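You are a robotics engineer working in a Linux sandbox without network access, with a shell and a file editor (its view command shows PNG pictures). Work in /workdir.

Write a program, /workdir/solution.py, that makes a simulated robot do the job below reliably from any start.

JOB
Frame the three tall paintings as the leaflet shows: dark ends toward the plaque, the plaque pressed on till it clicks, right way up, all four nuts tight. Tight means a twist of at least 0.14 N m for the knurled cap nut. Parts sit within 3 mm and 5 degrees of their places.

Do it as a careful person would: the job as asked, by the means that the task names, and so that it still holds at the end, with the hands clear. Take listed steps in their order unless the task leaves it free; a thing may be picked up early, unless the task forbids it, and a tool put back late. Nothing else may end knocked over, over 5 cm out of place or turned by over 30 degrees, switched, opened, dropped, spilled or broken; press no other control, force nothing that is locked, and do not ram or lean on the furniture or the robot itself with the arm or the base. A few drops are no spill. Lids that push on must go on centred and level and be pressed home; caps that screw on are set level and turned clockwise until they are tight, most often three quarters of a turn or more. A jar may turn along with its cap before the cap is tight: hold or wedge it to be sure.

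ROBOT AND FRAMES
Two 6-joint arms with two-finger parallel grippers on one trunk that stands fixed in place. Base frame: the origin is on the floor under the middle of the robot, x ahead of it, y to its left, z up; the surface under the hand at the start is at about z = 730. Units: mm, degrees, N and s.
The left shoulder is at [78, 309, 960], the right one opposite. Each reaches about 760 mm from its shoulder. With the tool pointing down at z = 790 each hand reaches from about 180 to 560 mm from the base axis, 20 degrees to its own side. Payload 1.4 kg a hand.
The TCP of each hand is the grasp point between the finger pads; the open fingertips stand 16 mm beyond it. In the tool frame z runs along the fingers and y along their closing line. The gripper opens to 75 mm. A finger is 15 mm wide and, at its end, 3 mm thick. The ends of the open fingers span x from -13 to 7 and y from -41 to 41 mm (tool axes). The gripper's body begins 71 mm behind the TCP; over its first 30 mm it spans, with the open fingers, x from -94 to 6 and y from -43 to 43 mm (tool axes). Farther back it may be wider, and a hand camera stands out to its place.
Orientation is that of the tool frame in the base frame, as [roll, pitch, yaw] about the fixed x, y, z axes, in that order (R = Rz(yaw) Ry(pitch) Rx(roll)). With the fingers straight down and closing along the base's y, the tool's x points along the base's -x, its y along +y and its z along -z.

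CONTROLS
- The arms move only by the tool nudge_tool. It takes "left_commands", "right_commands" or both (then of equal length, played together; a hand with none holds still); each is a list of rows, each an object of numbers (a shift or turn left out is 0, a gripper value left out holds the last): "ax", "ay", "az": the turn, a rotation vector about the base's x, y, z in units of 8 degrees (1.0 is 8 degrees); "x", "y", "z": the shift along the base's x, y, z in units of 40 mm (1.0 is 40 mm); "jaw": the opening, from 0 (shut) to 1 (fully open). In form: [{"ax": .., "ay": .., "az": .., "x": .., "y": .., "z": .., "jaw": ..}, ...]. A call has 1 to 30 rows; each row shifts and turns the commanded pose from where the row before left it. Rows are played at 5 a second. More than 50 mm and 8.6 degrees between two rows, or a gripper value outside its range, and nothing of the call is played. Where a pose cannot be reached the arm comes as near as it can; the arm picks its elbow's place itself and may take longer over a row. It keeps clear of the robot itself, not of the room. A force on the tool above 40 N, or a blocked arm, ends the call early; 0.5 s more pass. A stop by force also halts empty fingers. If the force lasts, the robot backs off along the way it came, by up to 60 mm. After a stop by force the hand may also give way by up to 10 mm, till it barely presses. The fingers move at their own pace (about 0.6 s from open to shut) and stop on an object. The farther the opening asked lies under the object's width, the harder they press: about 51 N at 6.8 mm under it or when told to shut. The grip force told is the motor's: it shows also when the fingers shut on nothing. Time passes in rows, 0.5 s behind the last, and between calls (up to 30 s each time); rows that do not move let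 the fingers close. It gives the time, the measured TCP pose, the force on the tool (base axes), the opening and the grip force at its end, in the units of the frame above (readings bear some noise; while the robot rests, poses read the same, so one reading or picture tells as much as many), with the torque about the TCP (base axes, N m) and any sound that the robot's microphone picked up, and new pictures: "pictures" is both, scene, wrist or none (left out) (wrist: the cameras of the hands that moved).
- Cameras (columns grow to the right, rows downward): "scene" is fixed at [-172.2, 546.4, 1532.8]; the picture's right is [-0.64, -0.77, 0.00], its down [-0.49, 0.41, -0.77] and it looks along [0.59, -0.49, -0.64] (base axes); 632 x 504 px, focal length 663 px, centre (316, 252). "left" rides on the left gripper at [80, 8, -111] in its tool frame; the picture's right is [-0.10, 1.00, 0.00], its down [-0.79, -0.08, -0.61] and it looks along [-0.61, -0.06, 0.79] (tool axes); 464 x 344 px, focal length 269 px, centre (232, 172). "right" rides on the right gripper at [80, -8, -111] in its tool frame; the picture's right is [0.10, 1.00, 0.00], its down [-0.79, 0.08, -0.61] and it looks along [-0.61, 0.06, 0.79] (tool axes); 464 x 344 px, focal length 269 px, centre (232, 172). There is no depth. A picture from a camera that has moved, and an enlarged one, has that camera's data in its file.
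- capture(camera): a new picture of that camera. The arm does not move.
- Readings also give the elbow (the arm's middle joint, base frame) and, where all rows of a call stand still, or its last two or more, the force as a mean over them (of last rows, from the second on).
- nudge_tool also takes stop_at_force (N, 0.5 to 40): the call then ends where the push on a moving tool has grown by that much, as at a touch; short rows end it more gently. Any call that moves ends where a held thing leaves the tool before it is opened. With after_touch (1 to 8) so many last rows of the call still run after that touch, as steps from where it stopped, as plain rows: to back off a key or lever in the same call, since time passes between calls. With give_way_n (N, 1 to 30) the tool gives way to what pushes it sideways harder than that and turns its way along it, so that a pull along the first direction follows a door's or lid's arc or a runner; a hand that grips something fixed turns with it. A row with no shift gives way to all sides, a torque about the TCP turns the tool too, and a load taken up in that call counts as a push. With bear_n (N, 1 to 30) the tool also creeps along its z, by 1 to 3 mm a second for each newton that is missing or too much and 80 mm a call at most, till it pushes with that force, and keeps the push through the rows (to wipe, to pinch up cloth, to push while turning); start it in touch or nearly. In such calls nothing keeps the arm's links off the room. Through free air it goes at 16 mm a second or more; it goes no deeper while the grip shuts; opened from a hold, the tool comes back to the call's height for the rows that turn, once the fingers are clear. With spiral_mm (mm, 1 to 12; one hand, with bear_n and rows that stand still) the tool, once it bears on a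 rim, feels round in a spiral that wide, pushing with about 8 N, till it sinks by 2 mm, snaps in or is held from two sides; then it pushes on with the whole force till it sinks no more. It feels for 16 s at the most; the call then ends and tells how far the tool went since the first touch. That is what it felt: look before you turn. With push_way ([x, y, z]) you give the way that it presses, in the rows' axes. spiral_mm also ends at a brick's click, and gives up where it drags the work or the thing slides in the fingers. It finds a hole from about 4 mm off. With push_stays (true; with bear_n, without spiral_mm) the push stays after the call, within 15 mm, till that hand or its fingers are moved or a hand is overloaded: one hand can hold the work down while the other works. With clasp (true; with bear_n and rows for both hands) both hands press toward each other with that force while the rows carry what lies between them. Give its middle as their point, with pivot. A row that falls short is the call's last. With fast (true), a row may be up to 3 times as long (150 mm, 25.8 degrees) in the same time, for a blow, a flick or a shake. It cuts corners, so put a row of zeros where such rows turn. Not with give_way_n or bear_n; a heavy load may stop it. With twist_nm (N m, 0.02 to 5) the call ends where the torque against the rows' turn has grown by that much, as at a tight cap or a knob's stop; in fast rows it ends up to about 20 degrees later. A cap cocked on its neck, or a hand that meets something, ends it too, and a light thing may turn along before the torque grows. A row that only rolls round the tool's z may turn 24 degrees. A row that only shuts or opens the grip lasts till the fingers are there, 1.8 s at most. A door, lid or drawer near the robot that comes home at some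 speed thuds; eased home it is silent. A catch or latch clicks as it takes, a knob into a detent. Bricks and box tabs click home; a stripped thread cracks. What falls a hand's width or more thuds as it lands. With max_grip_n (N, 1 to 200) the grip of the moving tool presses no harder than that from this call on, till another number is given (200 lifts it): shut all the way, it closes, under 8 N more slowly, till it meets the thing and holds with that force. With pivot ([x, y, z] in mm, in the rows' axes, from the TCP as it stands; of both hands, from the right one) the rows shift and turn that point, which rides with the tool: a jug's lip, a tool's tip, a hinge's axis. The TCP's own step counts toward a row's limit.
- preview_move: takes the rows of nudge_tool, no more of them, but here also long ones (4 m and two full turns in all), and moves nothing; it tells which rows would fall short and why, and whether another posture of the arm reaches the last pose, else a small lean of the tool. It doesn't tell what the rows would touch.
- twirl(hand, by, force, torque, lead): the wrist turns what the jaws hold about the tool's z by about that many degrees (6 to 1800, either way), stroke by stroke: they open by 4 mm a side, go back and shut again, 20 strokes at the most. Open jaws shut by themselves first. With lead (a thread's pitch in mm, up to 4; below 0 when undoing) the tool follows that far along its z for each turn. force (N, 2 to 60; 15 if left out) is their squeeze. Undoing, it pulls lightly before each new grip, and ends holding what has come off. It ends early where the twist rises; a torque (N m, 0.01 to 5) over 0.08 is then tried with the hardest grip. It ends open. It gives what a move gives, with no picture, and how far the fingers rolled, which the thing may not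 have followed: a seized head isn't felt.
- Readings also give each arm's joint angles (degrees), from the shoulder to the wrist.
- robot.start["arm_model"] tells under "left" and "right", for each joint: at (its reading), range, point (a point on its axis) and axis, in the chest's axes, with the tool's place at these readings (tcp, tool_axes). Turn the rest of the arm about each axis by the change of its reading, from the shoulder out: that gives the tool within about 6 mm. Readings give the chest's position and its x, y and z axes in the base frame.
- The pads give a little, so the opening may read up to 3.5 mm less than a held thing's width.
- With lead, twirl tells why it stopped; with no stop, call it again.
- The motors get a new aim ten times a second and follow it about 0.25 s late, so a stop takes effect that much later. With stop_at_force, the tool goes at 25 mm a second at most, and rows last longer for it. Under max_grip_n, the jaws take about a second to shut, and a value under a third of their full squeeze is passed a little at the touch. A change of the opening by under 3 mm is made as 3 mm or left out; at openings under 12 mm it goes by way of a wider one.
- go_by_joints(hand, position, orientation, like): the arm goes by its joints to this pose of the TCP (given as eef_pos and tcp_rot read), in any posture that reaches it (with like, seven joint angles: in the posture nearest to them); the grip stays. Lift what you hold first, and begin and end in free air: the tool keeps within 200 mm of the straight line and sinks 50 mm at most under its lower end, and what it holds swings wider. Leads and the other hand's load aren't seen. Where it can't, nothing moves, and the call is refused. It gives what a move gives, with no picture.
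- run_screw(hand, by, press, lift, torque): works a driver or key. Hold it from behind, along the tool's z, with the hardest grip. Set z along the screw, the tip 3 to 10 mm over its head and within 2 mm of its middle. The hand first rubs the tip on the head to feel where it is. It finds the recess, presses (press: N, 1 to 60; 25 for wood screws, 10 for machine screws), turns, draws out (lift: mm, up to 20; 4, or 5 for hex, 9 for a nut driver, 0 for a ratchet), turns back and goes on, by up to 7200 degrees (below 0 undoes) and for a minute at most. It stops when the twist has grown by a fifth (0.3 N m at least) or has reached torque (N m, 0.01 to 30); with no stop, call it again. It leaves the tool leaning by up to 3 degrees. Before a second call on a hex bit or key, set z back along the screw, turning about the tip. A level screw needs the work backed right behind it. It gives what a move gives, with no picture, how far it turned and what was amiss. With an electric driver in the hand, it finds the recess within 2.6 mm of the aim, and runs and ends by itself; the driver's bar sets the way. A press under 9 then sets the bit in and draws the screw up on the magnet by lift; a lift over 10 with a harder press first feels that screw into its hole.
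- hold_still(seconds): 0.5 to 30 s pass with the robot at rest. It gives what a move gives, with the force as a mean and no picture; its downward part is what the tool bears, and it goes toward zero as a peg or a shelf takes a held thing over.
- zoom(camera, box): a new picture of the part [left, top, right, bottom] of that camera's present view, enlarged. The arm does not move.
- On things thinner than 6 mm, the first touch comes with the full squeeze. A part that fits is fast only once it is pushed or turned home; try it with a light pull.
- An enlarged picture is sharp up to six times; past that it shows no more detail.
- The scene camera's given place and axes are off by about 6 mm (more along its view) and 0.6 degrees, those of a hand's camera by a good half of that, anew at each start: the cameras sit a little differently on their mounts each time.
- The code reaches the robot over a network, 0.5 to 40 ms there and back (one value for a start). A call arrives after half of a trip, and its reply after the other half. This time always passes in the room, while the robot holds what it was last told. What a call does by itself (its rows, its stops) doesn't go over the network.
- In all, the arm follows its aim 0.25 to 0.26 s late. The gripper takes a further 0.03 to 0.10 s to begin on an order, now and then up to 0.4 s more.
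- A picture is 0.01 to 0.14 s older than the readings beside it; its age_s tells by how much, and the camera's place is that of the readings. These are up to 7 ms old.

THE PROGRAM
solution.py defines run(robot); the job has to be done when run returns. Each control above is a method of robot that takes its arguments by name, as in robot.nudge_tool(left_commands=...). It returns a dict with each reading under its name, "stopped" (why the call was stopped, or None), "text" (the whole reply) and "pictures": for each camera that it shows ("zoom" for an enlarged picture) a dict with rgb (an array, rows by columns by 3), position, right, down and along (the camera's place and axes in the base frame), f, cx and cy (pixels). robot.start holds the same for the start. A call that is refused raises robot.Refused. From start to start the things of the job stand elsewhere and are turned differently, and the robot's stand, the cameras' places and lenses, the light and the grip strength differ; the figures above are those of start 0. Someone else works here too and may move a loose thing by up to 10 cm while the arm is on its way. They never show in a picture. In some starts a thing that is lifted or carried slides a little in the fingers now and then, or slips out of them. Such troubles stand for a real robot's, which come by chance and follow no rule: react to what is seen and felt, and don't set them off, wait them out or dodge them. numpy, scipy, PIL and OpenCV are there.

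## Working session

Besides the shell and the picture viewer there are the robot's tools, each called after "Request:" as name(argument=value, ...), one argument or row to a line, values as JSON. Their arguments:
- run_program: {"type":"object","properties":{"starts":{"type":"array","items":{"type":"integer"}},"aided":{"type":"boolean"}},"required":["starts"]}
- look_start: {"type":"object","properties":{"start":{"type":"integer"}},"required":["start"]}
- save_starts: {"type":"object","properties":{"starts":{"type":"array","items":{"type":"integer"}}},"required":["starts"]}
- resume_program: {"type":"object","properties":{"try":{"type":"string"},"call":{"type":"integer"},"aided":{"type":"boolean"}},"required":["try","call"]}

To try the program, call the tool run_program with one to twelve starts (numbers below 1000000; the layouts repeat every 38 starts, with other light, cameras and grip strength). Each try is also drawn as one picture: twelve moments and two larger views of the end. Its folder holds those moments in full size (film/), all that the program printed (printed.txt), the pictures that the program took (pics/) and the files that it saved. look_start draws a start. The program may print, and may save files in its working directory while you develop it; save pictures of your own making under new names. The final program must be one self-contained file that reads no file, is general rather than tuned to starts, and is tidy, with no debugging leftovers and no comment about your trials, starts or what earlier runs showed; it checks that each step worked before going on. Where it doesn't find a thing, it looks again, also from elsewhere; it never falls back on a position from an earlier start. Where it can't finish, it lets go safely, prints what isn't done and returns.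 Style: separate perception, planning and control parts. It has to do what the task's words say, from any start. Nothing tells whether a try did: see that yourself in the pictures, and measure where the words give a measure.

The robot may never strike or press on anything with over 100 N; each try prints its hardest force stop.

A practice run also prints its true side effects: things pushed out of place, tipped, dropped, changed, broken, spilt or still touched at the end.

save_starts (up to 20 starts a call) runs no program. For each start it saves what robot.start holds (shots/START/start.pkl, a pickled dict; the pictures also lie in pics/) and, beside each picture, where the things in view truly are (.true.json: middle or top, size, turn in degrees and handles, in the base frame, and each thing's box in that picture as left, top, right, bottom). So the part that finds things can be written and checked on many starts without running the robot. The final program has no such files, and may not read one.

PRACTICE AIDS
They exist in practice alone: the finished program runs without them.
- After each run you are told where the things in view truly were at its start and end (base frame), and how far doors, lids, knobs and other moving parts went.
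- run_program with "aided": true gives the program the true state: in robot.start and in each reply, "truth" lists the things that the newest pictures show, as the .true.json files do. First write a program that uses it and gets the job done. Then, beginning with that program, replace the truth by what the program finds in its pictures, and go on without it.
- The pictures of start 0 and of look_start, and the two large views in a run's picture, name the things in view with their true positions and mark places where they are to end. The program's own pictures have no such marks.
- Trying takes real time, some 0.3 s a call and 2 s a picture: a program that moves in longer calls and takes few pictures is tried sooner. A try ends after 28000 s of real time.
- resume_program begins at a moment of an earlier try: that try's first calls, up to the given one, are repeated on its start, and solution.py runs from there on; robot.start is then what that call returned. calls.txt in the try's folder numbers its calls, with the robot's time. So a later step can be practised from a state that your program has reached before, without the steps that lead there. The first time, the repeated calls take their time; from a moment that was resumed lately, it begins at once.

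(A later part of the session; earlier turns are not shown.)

Request:
run_program(
  starts=[162,163,164,165,166,167,168,169,170,171,172,173],
)

```text
start 162: the program ran to its end; ended at 2757 s after 2030 calls; force stops 0; side effects: none; picture: runs/044_start162/film.png
truly, at the start (base frame, mm): frame back board middle [475.0, 10.0, 752.0], turned -85.0 degrees; mounting cleat middle [352.0, -168.0, 745.0], turned -90.0 degrees; tall orange painting middle [500.0, -260.0, 746.0], turned -90.0 degrees; mounting cleat middle [352.0, -234.0, 745.0], turned -90.0 degrees; tall pink painting middle [500.0, -342.0, 746.0], turned -90.0 degrees; mounting cleat middle [352.0, -300.0, 745.0], turned -90.0 degrees; tall blue painting middle [500.0, -178.0, 746.0], turned -90.0 degrees; long frame rail middle [389.0, 456.0, 739.0], turned -4.0 degrees; short frame rail middle [430.0, 315.0, 750.0], turned 0.0 degrees; long frame rail middle [430.0, 363.0, 750.0], turned 0.0 degrees; short frame rail middle [430.0, 267.0, 750.0], turned 0.0 degrees; title plaque middle [352.0, -358.0, 745.0], turned 0.0 degrees; knurled cap nut middle [270.0, 264.0, 738.0], turned -146.0 degrees; knurled cap nut middle [403.0, 210.0, 746.0], turned -90.0 degrees; knurled cap nut middle [439.0, 218.0, 746.0], turned -19.0 degrees; knurled cap nut middle [511.0, 210.0, 746.0], turned -90.0 degrees
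truly, at the end (base frame, mm): frame back board middle [379.0, 8.0, 752.0], turned -92.0 degrees; tall orange painting middle [391.0, 71.0, 755.0], turned -92.0 degrees; tall pink painting middle [390.0, 7.0, 755.0], turned -92.0 degrees; tall blue painting middle [386.0, -57.0, 755.0], turned -92.0 degrees; long frame rail middle [289.0, 12.0, 753.0], turned -92.0 degrees; short frame rail middle [384.0, 118.0, 753.0], turned -2.0 degrees; long frame rail middle [469.0, 5.0, 753.0], turned -92.0 degrees; short frame rail middle [375.0, -101.0, 753.0], turned -2.0 degrees; title plaque middle [313.0, 11.0, 748.0], turned -92.0 degrees; knurled cap nut middle [284.0, -98.0, 773.0], turned -78.0 degrees; knurled cap nut middle [294.0, 122.0, 773.0], turned -175.0 degrees; knurled cap nut middle [474.0, 114.0, 773.0], turned 25.0 degrees; knurled cap nut middle [464.0, -105.0, 773.0], turned -156.0 degrees; frame rail board middle [430.0, 305.0, 734.0], turned -90.0 degrees; canvas board middle [430.0, -260.0, 734.0], turned -90.0 degrees; red tea towel middle [678.0, -415.0, 748.0], its own corners [[714.0, -379.0, 731.0], [626.0, -345.0, 754.0], [590.0, -387.0, 733.0], [682.0, -544.0, 731.0]], 33% lying open
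The triptych is framed.

start 163: the program ran to its end; ended at 3363 s after 2486 calls; force stops 0; side effects: none; picture: runs/044_start163/film.png
truly, at the start (base frame, mm): frame back board middle [529.0, -75.0, 752.0], turned -106.0 degrees; mounting cleat middle [402.0, -268.0, 745.0], turned -90.0 degrees; tall orange painting middle [550.0, -360.0, 746.0], turned -90.0 degrees; mounting cleat middle [402.0, -334.0, 745.0], turned -90.0 degrees; tall pink painting middle [550.0, -442.0, 746.0], turned -90.0 degrees; mounting cleat middle [372.0, -383.0, 745.0], turned 90.0 degrees; tall blue painting middle [550.0, -278.0, 746.0], turned -90.0 degrees; long frame rail middle [497.0, 347.0, 750.0], turned -175.0 degrees; short frame rail middle [550.0, 242.0, 750.0], turned 9.0 degrees; long frame rail middle [493.0, 289.0, 750.0], turned 0.0 degrees; short frame rail middle [494.0, 193.0, 750.0], turned 0.0 degrees; title plaque middle [396.0, -468.0, 745.0], turned 98.0 degrees; knurled cap nut middle [331.0, 202.0, 738.0], turned -132.0 degrees; knurled cap nut middle [467.0, 136.0, 746.0], turned -90.0 degrees; knurled cap nut middle [521.0, 137.0, 746.0], turned -90.0 degrees; knurled cap nut middle [575.0, 137.0, 746.0], turned -90.0 degrees
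truly, at the end (base frame, mm): frame back board middle [393.0, -49.0, 752.0], turned -90.0 degrees; tall orange painting middle [402.0, 15.0, 755.0], turned -89.0 degrees; tall pink painting middle [403.0, -49.0, 755.0], turned -91.0 degrees; tall blue painting middle [402.0, -113.0, 755.0], turned -90.0 degrees; long frame rail middle [302.0, -48.0, 753.0], turned 90.0 degrees; short frame rail middle [393.0, 61.0, 753.0], turned 0.0 degrees; long frame rail middle [482.0, -49.0, 753.0], turned -90.0 degrees; short frame rail middle [392.0, -158.0, 753.0], turned 0.0 degrees; title plaque middle [327.0, -49.0, 748.0], turned -91.0 degrees; knurled cap nut middle [303.0, 62.0, 773.0], turned -172.0 degrees; knurled cap nut middle [462.0, -17.0, 750.0], turned -175.0 degrees; knurled cap nut middle [482.0, -159.0, 773.0], turned -120.0 degrees; knurled cap nut middle [483.0, 61.0, 773.0], turned -99.0 degrees; canvas board middle [480.0, -360.0, 734.0], turned -90.0 degrees; frame rail board middle [493.0, 231.0, 734.0], turned -90.0 degrees
Trying again: the arm was stopped (stopped in row 6 (right hand): the held thing left the tool; the commanded pose is now the measured one)
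Trying again: the arm was stopped (stopped in row 11 (right hand): the held thing left the tool; the commanded pose is now the measured one)
Trying again: no nut can be taken
Trying again: no nut can be taken
Trying again: the nut is no longer where it was
Trying again: the nut is no longer where it was
Not done: a nut isn't fitted

start 164: the program ran to its end; ended at 2784 s after 1984 calls; force stops 0; side effects: none; picture: runs/044_start164/film.png
truly, at the start (base frame, mm): frame back board middle [449.0, -76.0, 752.0], turned -86.0 degrees; mounting cleat middle [352.0, -268.0, 745.0], turned -90.0 degrees; tall orange painting middle [500.0, -360.0, 746.0], turned -90.0 degrees; mounting cleat middle [352.0, -334.0, 745.0], turned -90.0 degrees; tall pink painting middle [500.0, -442.0, 746.0], turned -90.0 degrees; mounting cleat middle [352.0, -400.0, 745.0], turned -90.0 degrees; tall blue painting middle [500.0, -278.0, 746.0], turned -90.0 degrees; long frame rail middle [440.0, 317.0, 750.0], turned -3.0 degrees; short frame rail middle [434.0, 222.0, 750.0], turned -3.0 degrees; long frame rail middle [437.0, 269.0, 750.0], turned -3.0 degrees; short frame rail middle [432.0, 174.0, 750.0], turned -3.0 degrees; title plaque middle [352.0, -458.0, 745.0], turned 0.0 degrees; knurled cap nut middle [264.0, 120.0, 738.0], turned -90.0 degrees; knurled cap nut middle [394.0, 130.0, 746.0], turned -66.0 degrees; knurled cap nut middle [466.0, 82.0, 746.0], turned 172.0 degrees; knurled cap nut middle [509.0, 112.0, 746.0], turned -93.0 degrees
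truly, at the end (base frame, mm): frame back board middle [381.0, -60.0, 752.0], turned -85.0 degrees; tall orange painting middle [385.0, 4.0, 755.0], turned -85.0 degrees; tall pink painting middle [392.0, -60.0, 755.0], turned -85.0 degrees; tall blue painting middle [396.0, -124.0, 755.0], turned -85.0 degrees; long frame rail middle [291.0, -67.0, 753.0], turned -85.0 degrees; short frame rail middle [372.0, 49.0, 753.0], turned 5.0 degrees; long frame rail middle [471.0, -53.0, 753.0], turned -85.0 degrees; short frame rail middle [390.0, -169.0, 753.0], turned -175.0 degrees; title plaque middle [315.0, -65.0, 748.0], turned -86.0 degrees; knurled cap nut middle [283.0, 42.0, 773.0], turned -81.0 degrees; knurled cap nut middle [300.0, -177.0, 773.0], turned -54.0 degrees; knurled cap nut middle [480.0, -162.0, 773.0], turned 171.0 degrees; knurled cap nut middle [462.0, 57.0, 773.0], turned -42.0 degrees; canvas board middle [430.0, -360.0, 734.0], turned -90.0 degrees; frame rail board middle [434.0, 212.0, 734.0], turned -93.0 degrees; red tea towel middle [677.0, -515.0, 748.0], its own corners [[714.0, -479.0, 731.0], [626.0, -446.0, 754.0], [590.0, -487.0, 733.0], [682.0, -644.0, 731.0]], 33% lying open
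The triptych is framed.

start 165: the program ran to its end; ended at 2530 s after 1851 calls; force stops 0; side effects: none; picture: runs/044_start165/film.png
truly, at the start (base frame, mm): frame back board middle [371.0, -11.0, 752.0], turned 2.0 degrees; mounting cleat middle [302.0, -168.0, 745.0], turned -90.0 degrees; tall orange painting middle [450.0, -260.0, 746.0], turned -90.0 degrees; mounting cleat middle [302.0, -234.0, 745.0], turned -90.0 degrees; tall pink painting middle [450.0, -342.0, 746.0], turned -90.0 degrees; mounting cleat middle [302.0, -300.0, 745.0], turned -90.0 degrees; tall blue painting middle [450.0, -178.0, 746.0], turned -90.0 degrees; long frame rail middle [380.0, 411.0, 750.0], turned 0.0 degrees; short frame rail middle [380.0, 315.0, 750.0], turned 0.0 degrees; long frame rail middle [454.0, 357.0, 750.0], turned -179.0 degrees; short frame rail middle [380.0, 267.0, 750.0], turned 0.0 degrees; title plaque middle [260.0, -374.0, 745.0], turned 67.0 degrees; knurled cap nut middle [297.0, 233.0, 746.0], turned -98.0 degrees; knurled cap nut middle [342.0, 183.0, 746.0], turned 9.0 degrees; knurled cap nut middle [388.0, 226.0, 746.0], turned 110.0 degrees; knurled cap nut middle [472.0, 221.0, 746.0], turned -170.0 degrees
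truly, at the end (base frame, mm): frame back board middle [370.0, -8.0, 752.0], turned 3.0 degrees; tall orange painting middle [305.0, -3.0, 755.0], turned 3.0 degrees; tall pink painting middle [368.0, 3.0, 755.0], turned 3.0 degrees; tall blue painting middle [432.0, 5.0, 755.0], turned 3.0 degrees; long frame rail middle [374.0, -98.0, 753.0], turned 3.0 degrees; short frame rail middle [260.0, -14.0, 753.0], turned -87.0 degrees; long frame rail middle [365.0, 82.0, 753.0], turned -177.0 degrees; short frame rail middle [479.0, -2.0, 753.0], turned -87.0 degrees; title plaque middle [373.0, -74.0, 748.0], turned 2.0 degrees; knurled cap nut middle [255.0, 76.0, 773.0], turned -133.0 degrees; knurled cap nut middle [265.0, -104.0, 773.0], turned 1.0 degrees; knurled cap nut middle [484.0, -92.0, 773.0], turned 13.0 degrees; knurled cap nut middle [474.0, 88.0, 773.0], turned -140.0 degrees; frame rail board middle [380.0, 305.0, 734.0], turned -90.0 degrees; canvas board middle [380.0, -260.0, 734.0], turned -90.0 degrees; red tea towel middle [627.0, -415.0, 748.0], its own corners [[664.0, -379.0, 731.0], [576.0, -346.0, 754.0], [540.0, -387.0, 733.0], [632.0, -544.0, 731.0]], 33% lying open
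The triptych is framed.

start 166: the program ran to its end; ended at 2947 s after 2144 calls; force stops 0; side effects: none; picture: runs/044_start166/film.png
truly, at the start (base frame, mm): frame back board middle [552.0, -42.0, 752.0], turned -88.0 degrees; mounting cleat middle [452.0, -218.0, 745.0], turned -90.0 degrees; tall orange painting middle [600.0, -310.0, 746.0], turned -90.0 degrees; mounting cleat middle [452.0, -284.0, 745.0], turned -90.0 degrees; tall pink painting middle [582.0, -388.0, 746.0], turned -79.0 degrees; mounting cleat middle [452.0, -350.0, 745.0], turned -90.0 degrees; tall blue painting middle [600.0, -228.0, 746.0], turned -90.0 degrees; long frame rail middle [505.0, 394.0, 748.0], turned 163.0 degrees; short frame rail middle [371.0, 154.0, 739.0], turned -95.0 degrees; long frame rail middle [533.0, 309.0, 750.0], turned -3.0 degrees; short frame rail middle [529.0, 213.0, 750.0], turned -3.0 degrees; title plaque middle [452.0, -408.0, 745.0], turned 0.0 degrees; knurled cap nut middle [445.0, 160.0, 746.0], turned -93.0 degrees; knurled cap nut middle [497.0, 178.0, 746.0], turned -107.0 degrees; knurled cap nut middle [553.0, 155.0, 746.0], turned -93.0 degrees; knurled cap nut middle [578.0, 251.0, 746.0], turned 175.0 degrees
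truly, at the end (base frame, mm): frame back board middle [432.0, -38.0, 752.0], turned -91.0 degrees; tall orange painting middle [442.0, 25.0, 755.0], turned -90.0 degrees; tall pink painting middle [442.0, -39.0, 755.0], turned -91.0 degrees; tall blue painting middle [440.0, -103.0, 755.0], turned -91.0 degrees; long frame rail middle [341.0, -37.0, 753.0], turned 89.0 degrees; short frame rail middle [433.0, 72.0, 753.0], turned -1.0 degrees; long frame rail middle [521.0, -39.0, 753.0], turned -91.0 degrees; short frame rail middle [430.0, -148.0, 753.0], turned 179.0 degrees; title plaque middle [366.0, -37.0, 748.0], turned -91.0 degrees; knurled cap nut middle [343.0, 73.0, 773.0], turned 8.0 degrees; knurled cap nut middle [523.0, 71.0, 773.0], turned -63.0 degrees; knurled cap nut middle [521.0, -149.0, 773.0], turned 142.0 degrees; knurled cap nut middle [341.0, -147.0, 773.0], turned 146.0 degrees; canvas board middle [530.0, -310.0, 734.0], turned -90.0 degrees; frame rail board middle [531.0, 251.0, 734.0], turned -93.0 degrees
The triptych is framed.

start 167: the program ran to its end; ended at 2969 s after 2222 calls; force stops 0; side effects: none; picture: runs/044_start167/film.png
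truly, at the start (base frame, mm): frame back board middle [417.0, 28.0, 752.0], turned 12.0 degrees; mounting cleat middle [273.0, -171.0, 745.0], turned -73.0 degrees; tall orange painting middle [450.0, -260.0, 746.0], turned -90.0 degrees; mounting cleat middle [302.0, -234.0, 745.0], turned -90.0 degrees; tall pink painting middle [450.0, -342.0, 746.0], turned -90.0 degrees; mounting cleat middle [302.0, -300.0, 745.0], turned -90.0 degrees; tall blue painting middle [450.0, -178.0, 746.0], turned -90.0 degrees; long frame rail middle [375.0, 424.0, 750.0], turned -3.0 degrees; short frame rail middle [370.0, 328.0, 750.0], turned -3.0 degrees; long frame rail middle [373.0, 376.0, 750.0], turned -3.0 degrees; short frame rail middle [367.0, 280.0, 750.0], turned -3.0 degrees; title plaque middle [302.0, -358.0, 745.0], turned 0.0 degrees; knurled cap nut middle [252.0, 212.0, 746.0], turned -115.0 degrees; knurled cap nut middle [319.0, 217.0, 746.0], turned -61.0 degrees; knurled cap nut middle [402.0, 210.0, 746.0], turned 81.0 degrees; knurled cap nut middle [453.0, 235.0, 746.0], turned -50.0 degrees
truly, at the end (base frame, mm): frame back board middle [386.0, 24.0, 752.0], turned 0.0 degrees; tall orange painting middle [322.0, 34.0, 755.0], turned 0.0 degrees; tall pink painting middle [386.0, 35.0, 755.0], turned 0.0 degrees; tall blue painting middle [450.0, 34.0, 755.0], turned 0.0 degrees; long frame rail middle [387.0, -65.0, 753.0], turned 0.0 degrees; short frame rail middle [277.0, 24.0, 753.0], turned -90.0 degrees; long frame rail middle [386.0, 114.0, 753.0], turned 0.0 degrees; short frame rail middle [496.0, 25.0, 753.0], turned -90.0 degrees; title plaque middle [387.0, -42.0, 748.0], turned 0.0 degrees; knurled cap nut middle [277.0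, -66.0, 773.0], turned -167.0 degrees; knurled cap nut middle [276.0, 114.0, 773.0], turned -42.0 degrees; knurled cap nut middle [497.0, -65.0, 773.0], turned 162.0 degrees; knurled cap nut middle [496.0, 115.0, 773.0], turned 69.0 degrees; frame rail board middle [369.0, 318.0, 734.0], turned -93.0 degrees; canvas board middle [380.0, -260.0, 734.0], turned -90.0 degrees; red tea towel middle [628.0, -415.0, 748.0], its own corners [[664.0, -379.0, 731.0], [576.0, -345.0, 754.0], [540.0, -387.0, 733.0], [632.0, -544.0, 731.0]], 33% lying open
Trying again: the arm was stopped (stopped in row 7 (right hand): the held thing left the tool; the commanded pose is now the measured one)
The triptych is framed.

start 168: the program ran to its end; ended at 2714 s after 2020 calls; force stops 0; side effects: none; picture: runs/044_start168/film.png
truly, at the start (base frame, mm): frame back board middle [541.0, -76.0, 752.0], turned -90.0 degrees; mounting cleat middle [402.0, -268.0, 745.0], turned -90.0 degrees; tall orange painting middle [550.0, -360.0, 746.0], turned -90.0 degrees; mounting cleat middle [402.0, -334.0, 745.0], turned -90.0 degrees; tall pink painting middle [550.0, -442.0, 746.0], turned -90.0 degrees; mounting cleat middle [402.0, -400.0, 745.0], turned -90.0 degrees; tall blue painting middle [550.0, -278.0, 746.0], turned -90.0 degrees; long frame rail middle [534.0, 343.0, 748.0], turned -23.0 degrees; short frame rail middle [495.0, 210.0, 750.0], turned -4.0 degrees; long frame rail middle [499.0, 258.0, 750.0], turned -4.0 degrees; short frame rail middle [492.0, 163.0, 750.0], turned -4.0 degrees; title plaque middle [402.0, -458.0, 745.0], turned 0.0 degrees; knurled cap nut middle [385.0, 125.0, 746.0], turned 173.0 degrees; knurled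 cap nut middle [425.0, 111.0, 746.0], turned 44.0 degrees; knurled cap nut middle [514.0, 120.0, 746.0], turned 90.0 degrees; knurled cap nut middle [569.0, 100.0, 746.0], turned -94.0 degrees
truly, at the end (base frame, mm): frame back board middle [395.0, -67.0, 752.0], turned -91.0 degrees; tall orange painting middle [406.0, -4.0, 755.0], turned -91.0 degrees; tall pink painting middle [406.0, -68.0, 755.0], turned -91.0 degrees; tall blue painting middle [404.0, -131.0, 755.0], turned -91.0 degrees; long frame rail middle [305.0, -66.0, 753.0], turned -91.0 degrees; short frame rail middle [396.0, 43.0, 753.0], turned -1.0 degrees; long frame rail middle [485.0, -68.0, 753.0], turned -91.0 degrees; short frame rail middle [395.0, -177.0, 753.0], turned -1.0 degrees; title plaque middle [329.0, -66.0, 748.0], turned -91.0 degrees; knurled cap nut middle [307.0, 44.0, 773.0], turned -93.0 degrees; knurled cap nut middle [304.0, -176.0, 773.0], turned 52.0 degrees; knurled cap nut middle [484.0, -178.0, 773.0], turned -143.0 degrees; canvas board middle [480.0, -360.0, 734.0], turned -90.0 degrees; frame rail board middle [495.0, 201.0, 734.0], turned -94.0 degrees
The triptych is framed.

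start 169: the program ran to its end; ended at 2726 s after 1974 calls; force stops 0; side effects: none; picture: runs/044_start169/film.png
truly, at the start (base frame, mm): frame back board middle [573.0, 23.0, 752.0], turned -89.0 degrees; mounting cleat middle [405.0, -174.0, 745.0], turned 79.0 degrees; tall orange painting middle [600.0, -260.0, 746.0], turned -90.0 degrees; mounting cleat middle [504.0, -167.0, 745.0], turned 173.0 degrees; tall pink painting middle [600.0, -342.0, 746.0], turned -90.0 degrees; mounting cleat middle [419.0, -275.0, 745.0], turned 92.0 degrees; tall blue painting middle [600.0, -178.0, 746.0], turned -90.0 degrees; long frame rail middle [535.0, 423.0, 750.0], turned 3.0 degrees; short frame rail middle [539.0, 327.0, 750.0], turned 3.0 degrees; long frame rail middle [537.0, 375.0, 750.0], turned 3.0 degrees; short frame rail middle [541.0, 279.0, 750.0], turned 3.0 degrees; title plaque middle [452.0, -358.0, 745.0], turned 0.0 degrees; knurled cap nut middle [370.0, 201.0, 738.0], turned -73.0 degrees; knurled cap nut middle [517.0, 221.0, 746.0], turned -87.0 degrees; knurled cap nut middle [554.0, 245.0, 746.0], turned 19.0 degrees; knurled cap nut middle [625.0, 226.0, 746.0], turned -87.0 degrees
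truly, at the end (base frame, mm): frame back board middle [427.0, 30.0, 752.0], turned -89.0 degrees; tall orange painting middle [435.0, 94.0, 755.0], turned -89.0 degrees; tall pink painting middle [437.0, 30.0, 755.0], turned -89.0 degrees; tall blue painting middle [437.0, -34.0, 755.0], turned -89.0 degrees; long frame rail middle [336.0, 30.0, 753.0], turned -89.0 degrees; short frame rail middle [425.0, 140.0, 753.0], turned 1.0 degrees; long frame rail middle [516.0, 31.0, 753.0], turned -89.0 degrees; short frame rail middle [428.0, -79.0, 753.0], turned 1.0 degrees; title plaque middle [361.0, 30.0, 748.0], turned -89.0 degrees; knurled cap nut middle [336.0, 140.0, 773.0], turned 26.0 degrees; knurled cap nut middle [518.0, -79.0, 773.0], turned -57.0 degrees; knurled cap nut middle [516.0, 141.0, 773.0], turned 73.0 degrees; knurled cap nut middle [338.0, -80.0, 773.0], turned -131.0 degrees; frame rail board middle [540.0, 317.0, 734.0], turned -87.0 degrees; canvas board middle [530.0, -260.0, 734.0], turned -90.0 degrees
The triptych is framed.

start 170: the program ran to its end; ended at 2951 s after 2187 calls; force stops 0; side effects: none; picture: runs/044_start170/film.png
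truly, at the start (base frame, mm): frame back board middle [508.0, 21.0, 752.0], turned 11.0 degrees; mounting cleat middle [467.0, -152.0, 745.0], turned 82.0 degrees; tall orange painting middle [600.0, -260.0, 746.0], turned -90.0 degrees; mounting cleat middle [452.0, -234.0, 745.0], turned -90.0 degrees; tall pink painting middle [600.0, -342.0, 746.0], turned -90.0 degrees; mounting cleat middle [445.0, -308.0, 745.0], turned 83.0 degrees; tall blue painting middle [600.0, -178.0, 746.0], turned -90.0 degrees; long frame rail middle [519.0, 413.0, 750.0], turned 1.0 degrees; short frame rail middle [521.0, 317.0, 750.0], turned 1.0 degrees; long frame rail middle [520.0, 365.0, 750.0], turned 1.0 degrees; short frame rail middle [521.0, 269.0, 750.0], turned 1.0 degrees; title plaque middle [452.0, -358.0, 745.0], turned 0.0 degrees; knurled cap nut middle [368.0, 287.0, 739.0], turned -97.0 degrees; knurled cap nut middle [484.0, 193.0, 746.0], turned 90.0 degrees; knurled cap nut middle [555.0, 184.0, 746.0], turned -137.0 degrees; knurled cap nut middle [603.0, 213.0, 746.0], turned -89.0 degrees
truly, at the end (base frame, mm): frame back board middle [438.0, 18.0, 752.0], turned 4.0 degrees; tall orange painting middle [373.0, 24.0, 755.0], turned 4.0 degrees; tall pink painting middle [436.0, 29.0, 755.0], turned 3.0 degrees; tall blue painting middle [500.0, 32.0, 755.0], turned 4.0 degrees; long frame rail middle [443.0, -72.0, 753.0], turned 4.0 degrees; short frame rail middle [328.0, 11.0, 753.0], turned -86.0 degrees; long frame rail middle [431.0, 108.0, 753.0], turned 4.0 degrees; short frame rail middle [547.0, 26.0, 753.0], turned -86.0 degrees; title plaque middle [442.0, -48.0, 748.0], turned 4.0 degrees; knurled cap nut middle [322.0, 101.0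, 773.0], turned 141.0 degrees; knurled cap nut middle [334.0, -79.0, 773.0], turned -180.0 degrees; knurled cap nut middle [541.0, 115.0, 773.0], turned -163.0 degrees; knurled cap nut middle [553.0, -64.0, 773.0], turned -106.0 degrees; canvas board middle [530.0, -260.0, 734.0], turned -90.0 degrees; frame rail board middle [521.0, 307.0, 734.0], turned -89.0 degrees
The triptych is framed.

start 171: the program ran to its end; ended at 3002 s after 2202 calls; force stops 0; side effects: none; picture: runs/044_start171/film.png
truly, at the start (base frame, mm): frame back board middle [387.0, -131.0, 752.0], turned 25.0 degrees; mounting cleat middle [302.0, -318.0, 745.0], turned -90.0 degrees; tall orange painting middle [450.0, -410.0, 746.0], turned -90.0 degrees; mounting cleat middle [289.0, -371.0, 745.0], turned -90.0 degrees; tall pink painting middle [444.0, -525.0, 746.0], turned 129.0 degrees; mounting cleat middle [302.0, -450.0, 745.0], turned -90.0 degrees; tall blue painting middle [450.0, -328.0, 746.0], turned -90.0 degrees; long frame rail middle [382.0, 299.0, 748.0], turned 7.0 degrees; short frame rail middle [386.0, 170.0, 750.0], turned -2.0 degrees; long frame rail middle [438.0, 240.0, 750.0], turned 179.0 degrees; short frame rail middle [384.0, 122.0, 750.0], turned -2.0 degrees; title plaque middle [331.0, -514.0, 745.0], turned -8.0 degrees; knurled cap nut middle [239.0, 119.0, 741.0], turned -68.0 degrees; knurled cap nut middle [355.0, 66.0, 746.0], turned -92.0 degrees; knurled cap nut middle [420.0, 66.0, 746.0], turned 63.0 degrees; knurled cap nut middle [463.0, 62.0, 746.0], turned -92.0 degrees
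truly, at the end (base frame, mm): frame back board middle [394.0, -141.0, 752.0], turned 1.0 degrees; tall orange painting middle [329.0, -133.0, 755.0], turned 1.0 degrees; tall pink painting middle [393.0, -131.0, 755.0], turned 1.0 degrees; tall blue painting middle [457.0, -131.0, 755.0], turned 1.0 degrees; long frame rail middle [395.0, -231.0, 753.0], turned 1.0 degrees; short frame rail middle [284.0, -142.0, 753.0], turned -89.0 degrees; long frame rail middle [392.0, -51.0, 753.0], turned -179.0 degrees; short frame rail middle [503.0, -140.0, 753.0], turned 91.0 degrees; title plaque middle [394.0, -207.0, 748.0], turned 1.0 degrees; knurled cap nut middle [282.0, -53.0, 773.0], turned 39.0 degrees; knurled cap nut middle [285.0, -233.0, 773.0], turned -37.0 degrees; knurled cap nut middle [505.0, -230.0, 773.0], turned 103.0 degrees; knurled cap nut middle [502.0, -50.0, 773.0], turned -150.0 degrees; canvas board middle [380.0, -410.0, 734.0], turned -90.0 degrees; frame rail board middle [386.0, 160.0, 734.0], turned -92.0 degrees; red tea towel middle [627.0, -565.0, 748.0], its own corners [[664.0, -529.0, 731.0], [576.0, -496.0, 754.0], [540.0, -537.0, 733.0], [632.0, -694.0, 731.0]], 33% lying open
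Trying again: the arm was stopped (stopped in row 8 (right hand): the held thing left the tool; the commanded pose is now the measured one)
The triptych is framed.

start 172: the program ran to its end; ended at 2593 s after 1886 calls; force stops 0; side effects: none; picture: runs/044_start172/film.png
truly, at the start (base frame, mm): frame back board middle [447.0, -44.0, 752.0], turned -89.0 degrees; mounting cleat middle [352.0, -218.0, 745.0], turned -90.0 degrees; tall orange painting middle [500.0, -310.0, 746.0], turned -90.0 degrees; mounting cleat middle [352.0, -284.0, 745.0], turned -90.0 degrees; tall pink painting middle [500.0, -392.0, 746.0], turned -90.0 degrees; mounting cleat middle [352.0, -350.0, 745.0], turned -90.0 degrees; tall blue painting middle [500.0, -228.0, 746.0], turned -90.0 degrees; long frame rail middle [484.0, 370.0, 750.0], turned -1.0 degrees; short frame rail middle [430.0, 265.0, 750.0], turned 0.0 degrees; long frame rail middle [430.0, 313.0, 750.0], turned 0.0 degrees; short frame rail middle [430.0, 217.0, 750.0], turned 0.0 degrees; title plaque middle [352.0, -408.0, 745.0], turned 0.0 degrees; knurled cap nut middle [266.0, 203.0, 738.0], turned -6.0 degrees; knurled cap nut middle [412.0, 162.0, 746.0], turned -3.0 degrees; knurled cap nut middle [457.0, 160.0, 746.0], turned -90.0 degrees; knurled cap nut middle [526.0, 128.0, 746.0], turned -148.0 degrees
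truly, at the end (base frame, mm): frame back board middle [386.0, -39.0, 752.0], turned -89.0 degrees; tall orange painting middle [393.0, 24.0, 755.0], turned -89.0 degrees; tall pink painting middle [396.0, -39.0, 755.0], turned -89.0 degrees; tall blue painting middle [396.0, -103.0, 755.0], turned -89.0 degrees; long frame rail middle [295.0, -40.0, 753.0], turned -89.0 degrees; short frame rail middle [384.0, 71.0, 753.0], turned 1.0 degrees; long frame rail middle [475.0, -37.0, 753.0], turned -89.0 degrees; short frame rail middle [388.0, -148.0, 753.0], turned 1.0 degrees; title plaque middle [320.0, -40.0, 748.0], turned -89.0 degrees; knurled cap nut middle [293.0, 69.0, 773.0], turned -89.0 degrees; knurled cap nut middle [298.0, -151.0, 773.0], turned 6.0 degrees; knurled cap nut middle [478.0, -147.0, 773.0], turned 4.0 degrees; canvas board middle [430.0, -310.0, 734.0], turned -90.0 degrees; frame rail board middle [430.0, 255.0, 734.0], turned -90.0 degrees; red tea towel middle [677.0, -465.0, 748.0], its own corners [[714.0, -429.0, 731.0], [626.0, -396.0, 754.0], [590.0, -437.0, 733.0], [682.0, -594.0, 731.0]], 33% lying open
The triptych is framed.

start 173: the program ran to its end; ended at 2678 s after 1920 calls; force stops 0; side effects: none; picture: runs/044_start173/film.png
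truly, at the start (base frame, mm): frame back board middle [529.0, 19.0, 752.0], turned -90.0 degrees; mounting cleat middle [424.0, -144.0, 745.0], turned 91.0 degrees; tall orange painting middle [600.0, -260.0, 746.0], turned -90.0 degrees; mounting cleat middle [452.0, -234.0, 745.0], turned -90.0 degrees; tall pink painting middle [600.0, -342.0, 746.0], turned -90.0 degrees; mounting cleat middle [452.0, -300.0, 745.0], turned -90.0 degrees; tall blue painting middle [600.0, -178.0, 746.0], turned -90.0 degrees; long frame rail middle [530.0, 411.0, 750.0], turned 0.0 degrees; short frame rail middle [530.0, 315.0, 750.0], turned 0.0 degrees; long frame rail middle [530.0, 363.0, 750.0], turned 0.0 degrees; short frame rail middle [530.0, 267.0, 750.0], turned 0.0 degrees; title plaque middle [453.0, -368.0, 745.0], turned -72.0 degrees; knurled cap nut middle [372.0, 292.0, 738.0], turned 147.0 degrees; knurled cap nut middle [503.0, 210.0, 746.0], turned -90.0 degrees; knurled cap nut middle [557.0, 226.0, 746.0], turned -99.0 degrees; knurled cap nut middle [609.0, 185.0, 746.0], turned 83.0 degrees
truly, at the end (base frame, mm): frame back board middle [425.0, 21.0, 752.0], turned -90.0 degrees; tall orange painting middle [435.0, 84.0, 755.0], turned -90.0 degrees; tall pink painting middle [436.0, 20.0, 755.0], turned -90.0 degrees; tall blue painting middle [434.0, -43.0, 755.0], turned -90.0 degrees; long frame rail middle [335.0, 22.0, 753.0], turned -90.0 degrees; short frame rail middle [425.0, 131.0, 753.0], turned 0.0 degrees; long frame rail middle [515.0, 21.0, 753.0], turned -90.0 degrees; short frame rail middle [425.0, -88.0, 753.0], turned 0.0 degrees; title plaque middle [359.0, 22.0, 748.0], turned -90.0 degrees; knurled cap nut middle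 [335.0, 132.0, 773.0], turned -109.0 degrees; knurled cap nut middle [515.0, 131.0, 773.0], turned -60.0 degrees; knurled cap nut middle [334.0, -88.0, 773.0], turned -83.0 degrees; knurled cap nut middle [514.0, -89.0, 773.0], turned 76.0 degrees; frame rail board middle [530.0, 305.0, 734.0], turned -90.0 degrees; canvas board middle [530.0, -260.0, 734.0], turned -90.0 degrees
The triptych is framed.
```

```bash
cd /workdir && cmp solution.py final_044.py && echo same && wc -l solution.py && cat last2.py && cat last.py && ls runs | tail -15
```

```text
same
2499 solution.py
import glob,os,re,json,numpy as np
from PIL import Image,ImageDraw
ims=[]
for s,P in ((141,(471,39,773)),(145,(466,58,773)),(147,(474,57,773))):
    f=sorted(glob.glob(f'runs/039_start{s}/pics/*.png'),key=lambda p:int(re.match(r'\d+',os.path.basename(p)).group()))
    hits=[]
    for p in f:
        j=p[:-4]+'.json'
        if not os.path.exists(j) or 'zoom' not in p: continue
        d=json.load(open(j))
        try: c=np.array(P)-d['position']; z=c@d['along']; u=d['cx']+d['f']*(c@d['right'])/z; v=d['cy']+d['f']*(c@d['down'])/z
        except Exception as e: print(d); raise
        w,h=Image.open(p).size
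        if z<260 and 0.15*w<u<0.85*w and 0.1*h<v<0.9*h: hits.append(p)
    print(s,len(hits),hits[-3:])
    for p in hits[-2:]+[sorted(glob.glob(f'runs/039_start{s}/film/*.png'))[-1]]:
        im=Image.open(p).convert('RGB').resize((464,344)); ImageDraw.Draw(im).text((4,4),f'{s} {os.path.basename(p)}',fill='yellow'); ims.append(im)
n=3; W=Image.new('RGB',(464*n,344*((len(ims)+n-1)//n)))
for i,im in enumerate(ims): W.paste(im,(464*(i%n),344*(i//n)))
W.save('v/last.png')
import sys,glob,os,re
from PIL import Image,ImageDraw
run,k=sys.argv[1],int(sys.argv[2]); starts=sys.argv[3:]
ims=[]
for s in starts:
    f=sorted(glob.glob(f'runs/{run}_start{s}/pics/*.png'),key=lambda p:int(re.match(r'\d+',os.path.basename(p)).group()))
    for p in f[-k:]:
        im=Image.open(p).convert('RGB').resize((464,344)); ImageDraw.Draw(im).text((4,4),f'{s} {os.path.basename(p)}',fill='yellow'); ims.append(im)
n=3; W=Image.new('RGB',(464*n,344*((len(ims)+n-1)//n)))
for i,im in enumerate(ims): W.paste(im,(464*(i%n),344*(i//n)))
W.save('v/last.png')
041_start7
042_start157
043_start157
044_start162
044_start163
044_start164
044_start165
044_start166
044_start167
044_start168
044_start169
044_start170
044_start171
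044_start172
044_start173
```

View /workdir/runs/044_start163/film.png

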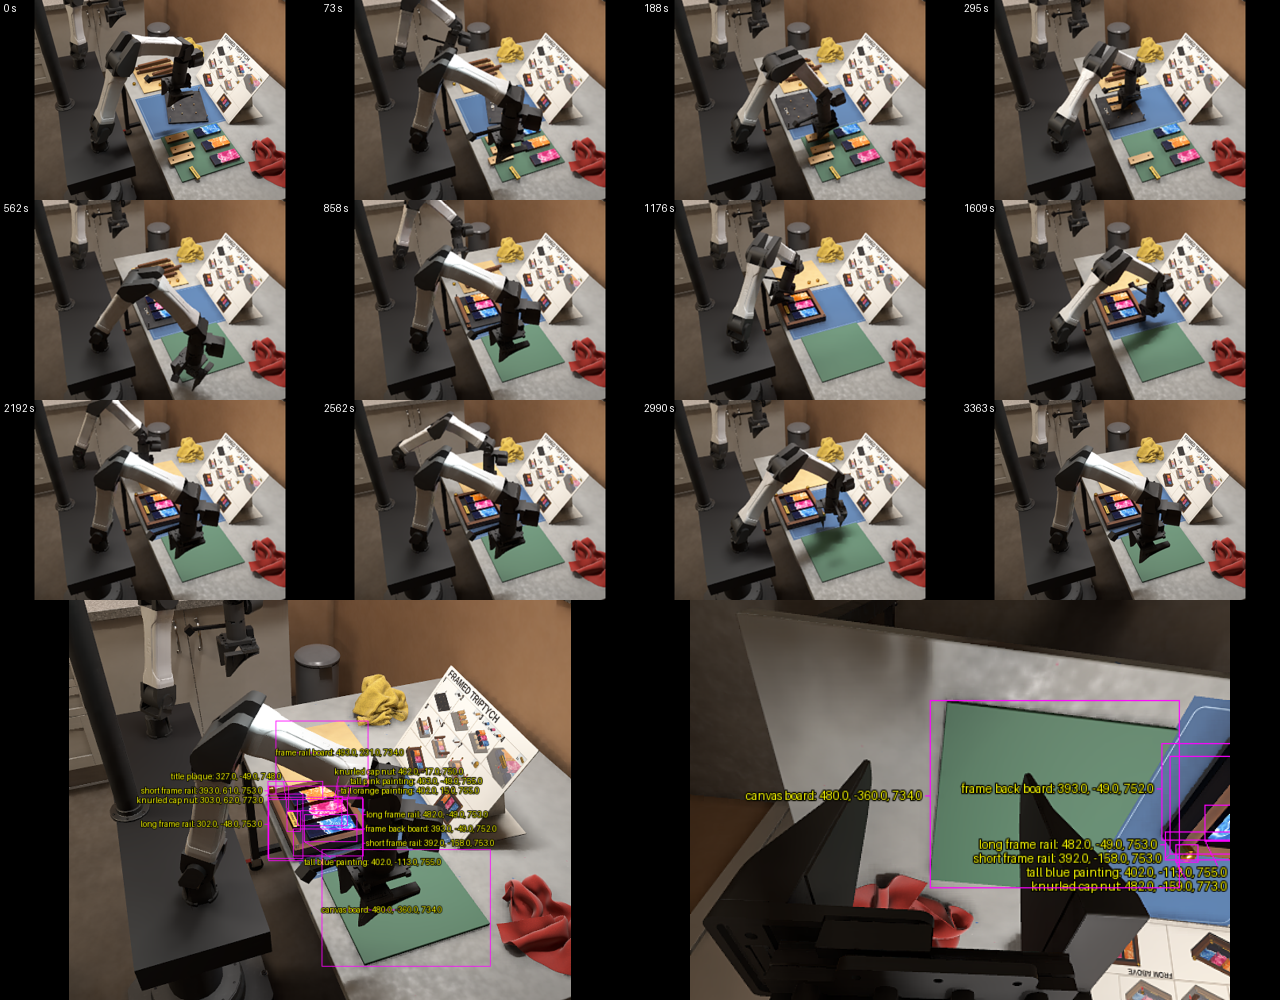

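```bash
cd /workdir && sed -e 's/((141,(471,39,773)),(145,(466,58,773)),(147,(474,57,773)))/((168,(486,42,773)),(172,(474,72,773)))/' -e 's/039_start/044_start/g' last2.py > last3.py && python3 last3.py && for s in 163 167 168 171 172; do echo "== $s"; tail -12 runs/044_start$s/printed.txt; done
```

```text
168 23 ['runs/044_start168/pics/1734_zoom.png', 'runs/044_start168/pics/1759_zoom.png', 'runs/044_start168/pics/1780_zoom.png']
172 20 ['runs/044_start172/pics/1610_zoom.png', 'runs/044_start172/pics/1634_zoom.png', 'runs/044_start172/pics/1654_zoom.png']
== 163
Trying again: the arm was stopped (stopped in row 6 (right hand): the held thing left the tool; the commanded pose is now the measured one)
Trying again: the arm was stopped (stopped in row 11 (right hand): the held thing left the tool; the commanded pose is now the measured one)
Trying again: no nut can be taken
Trying again: no nut can be taken
Trying again: the nut is no longer where it was
Trying again: the nut is no longer where it was
Not done: a nut isn't fitted
== 167
Trying again: the arm was stopped (stopped in row 7 (right hand): the held thing left the tool; the commanded pose is now the measured one)
The triptych is framed.
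== 168
The triptych is framed.
== 171
Trying again: the arm was stopped (stopped in row 8 (right hand): the held thing left the tool; the commanded pose is now the measured one)
The triptych is framed.
== 172
The triptych is framed.
```

View /workdir/v/last.png

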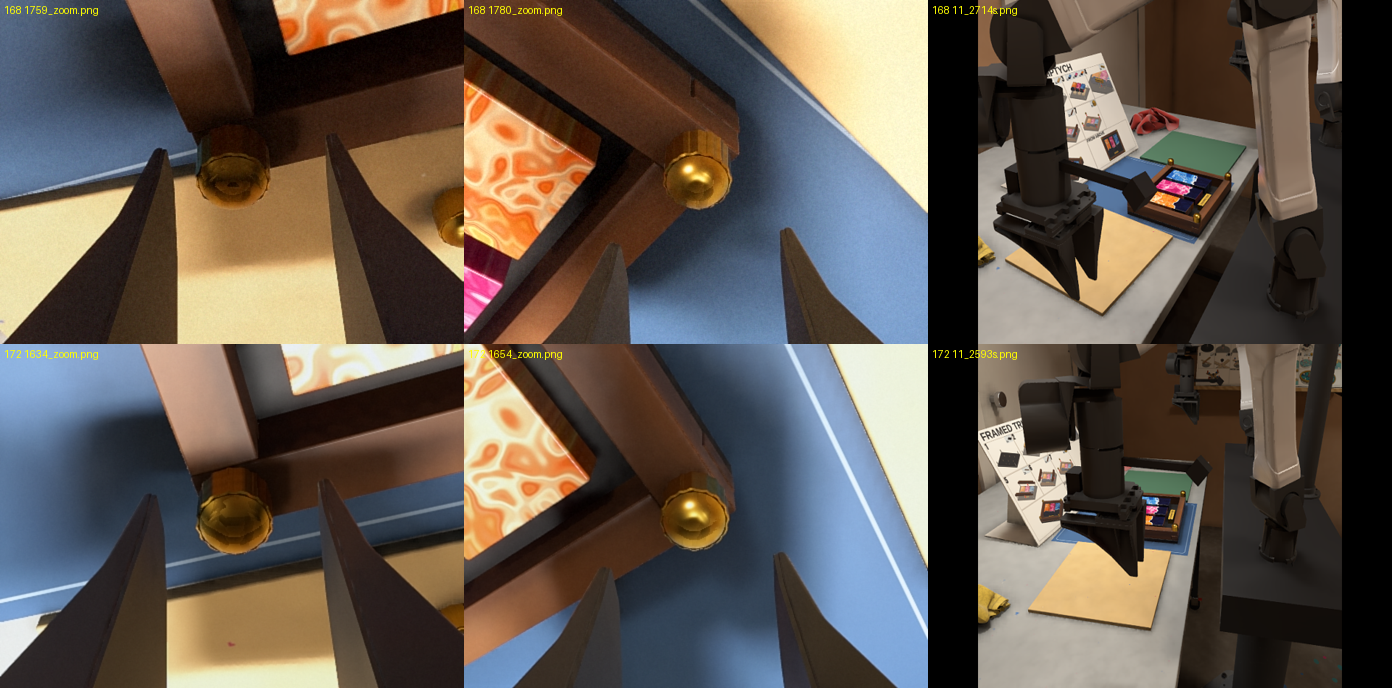

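```bash
cd /workdir && python3 -m py_compile solution.py && echo compiles && grep -nE "^import|^from" solution.py && grep -nEi "open\(|pickle|np\.load|imwrite|\.save\(|truth|debug|TODO|trial|earlier run" solution.py; grep -n "print(" solution.py; head -20 solution.py; for s in 162 163 164 165 166 167 168 169 170 171 172 173; do echo "$s: $(grep -c 'left the tool' runs/044_start$s/printed.txt) slips; $(tail -1 runs/044_start$s/printed.txt); $(wc -l < runs/044_start$s/printed.txt) lines"; done
```

```text
compiles
10:import contextlib
11:import copy
12:import functools
13:import itertools
14:from collections import Counter
15:from typing import NamedTuple
17:import cv2
18:import numpy as np
19:from scipy.linalg import block_diag
20:from scipy.spatial.distance import cdist
21:from scipy.spatial.transform import Rotation
464:    """Moves each trial step towards the nearest agreement with the edges, through ever narrower tolerances."""
500:            trials = np.random.default_rng(0).multivariate_normal(np.zeros(6), cov, int(min(8 * doubt, 100)))
501:            steps, widths = np.r_[steps, trials], np.geomspace(np.clip(doubt / 2, 1.5, 6), 1.3, 8)
1106:    likeness, trials = np.max([table.likeness(name) for name in names], axis=0), [(0, None)]
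1111:                trials.append((fit_board(copy.deepcopy(world), views, T), T))
1112:        if max(match for match, _ in trials) > 0.6:
1116:        if max(match for match, _ in trials) > 0.6:
1119:        trials.append((fit_board(copy.deepcopy(world), views, T), T))
1120:    match, T = max(trials, key=lambda trial: trial[0])
848:def footprint(shape, T, grow=0.0):
875:        best[footprint(Shape((length, width, 1)), flat_pose(*found[-1][1:3], 0, yaws[cell]), 4)] = 0
1033:                likeness *= np.any([footprint(thing.shape, thing.T, 15) for thing in world.things if thing.kind != 'nut'], axis=0)
1036:                    likeness[footprint(thing.shape, thing.T, 1)] = 0
1044:            cells = footprint(SHAPES[kind], T, -2)
1057:    covered = np.any([footprint(thing.shape, thing.T, 8) for thing in world.things], axis=0)
1071:    beside = footprint(*world.fixtures['green tray'], 120) | footprint(*world.fixtures['yellow tray'], 120)
1366:    cells = {name: footprint(*body) for name, body in world.fixtures.items()}
1369:    taken = [footprint(shape, T, 0) for shape, T in world.bodies(thing) + keep_out] + [cells['leaflet']]
2361:                print('Trying again:', setback)
2499:    print('Not done: ' + '; '.join(faults) if faults else 'The triptych is framed.')
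"""Frames a triptych with two arms: cleats, paintings, plaque, rails and cap nuts, in the leaflet's order.

Perception  The wrist cameras survey the table. Parts are found by colour and size, and followed by fitting their
            edges in a Kalman filter, which also learns the arms' joint errors and the cameras' places.
Planning    Grasps, resting places and paths are chosen by reach and clearance. A part that lies badly is set down
            again or handed over first.
Control     The hands are steered by what the cameras see. Each step is checked by sight, feel or sound, and is
            repeated after a setback.
"""
import contextlib
import copy
import functools
import itertools
from collections import Counter
from typing import NamedTuple

import cv2
import numpy as np
from scipy.linalg import block_diag
from scipy.spatial.distance import cdist
162: 0 slips; The triptych is framed.; 1 lines
163: 2 slips; Not done: a nut isn't fitted; 7 lines
164: 0 slips; The triptych is framed.; 1 lines
165: 0 slips; The triptych is framed.; 1 lines
166: 0 slips; The triptych is framed.; 1 lines
167: 1 slips; The triptych is framed.; 2 lines
168: 0 slips; The triptych is framed.; 1 lines
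169: 0 slips; The triptych is framed.; 1 lines
170: 0 slips; The triptych is framed.; 1 lines
171: 1 slips; The triptych is framed.; 2 lines
172: 0 slips; The triptych is framed.; 1 lines
173: 0 slips; The triptych is framed.; 1 lines
```

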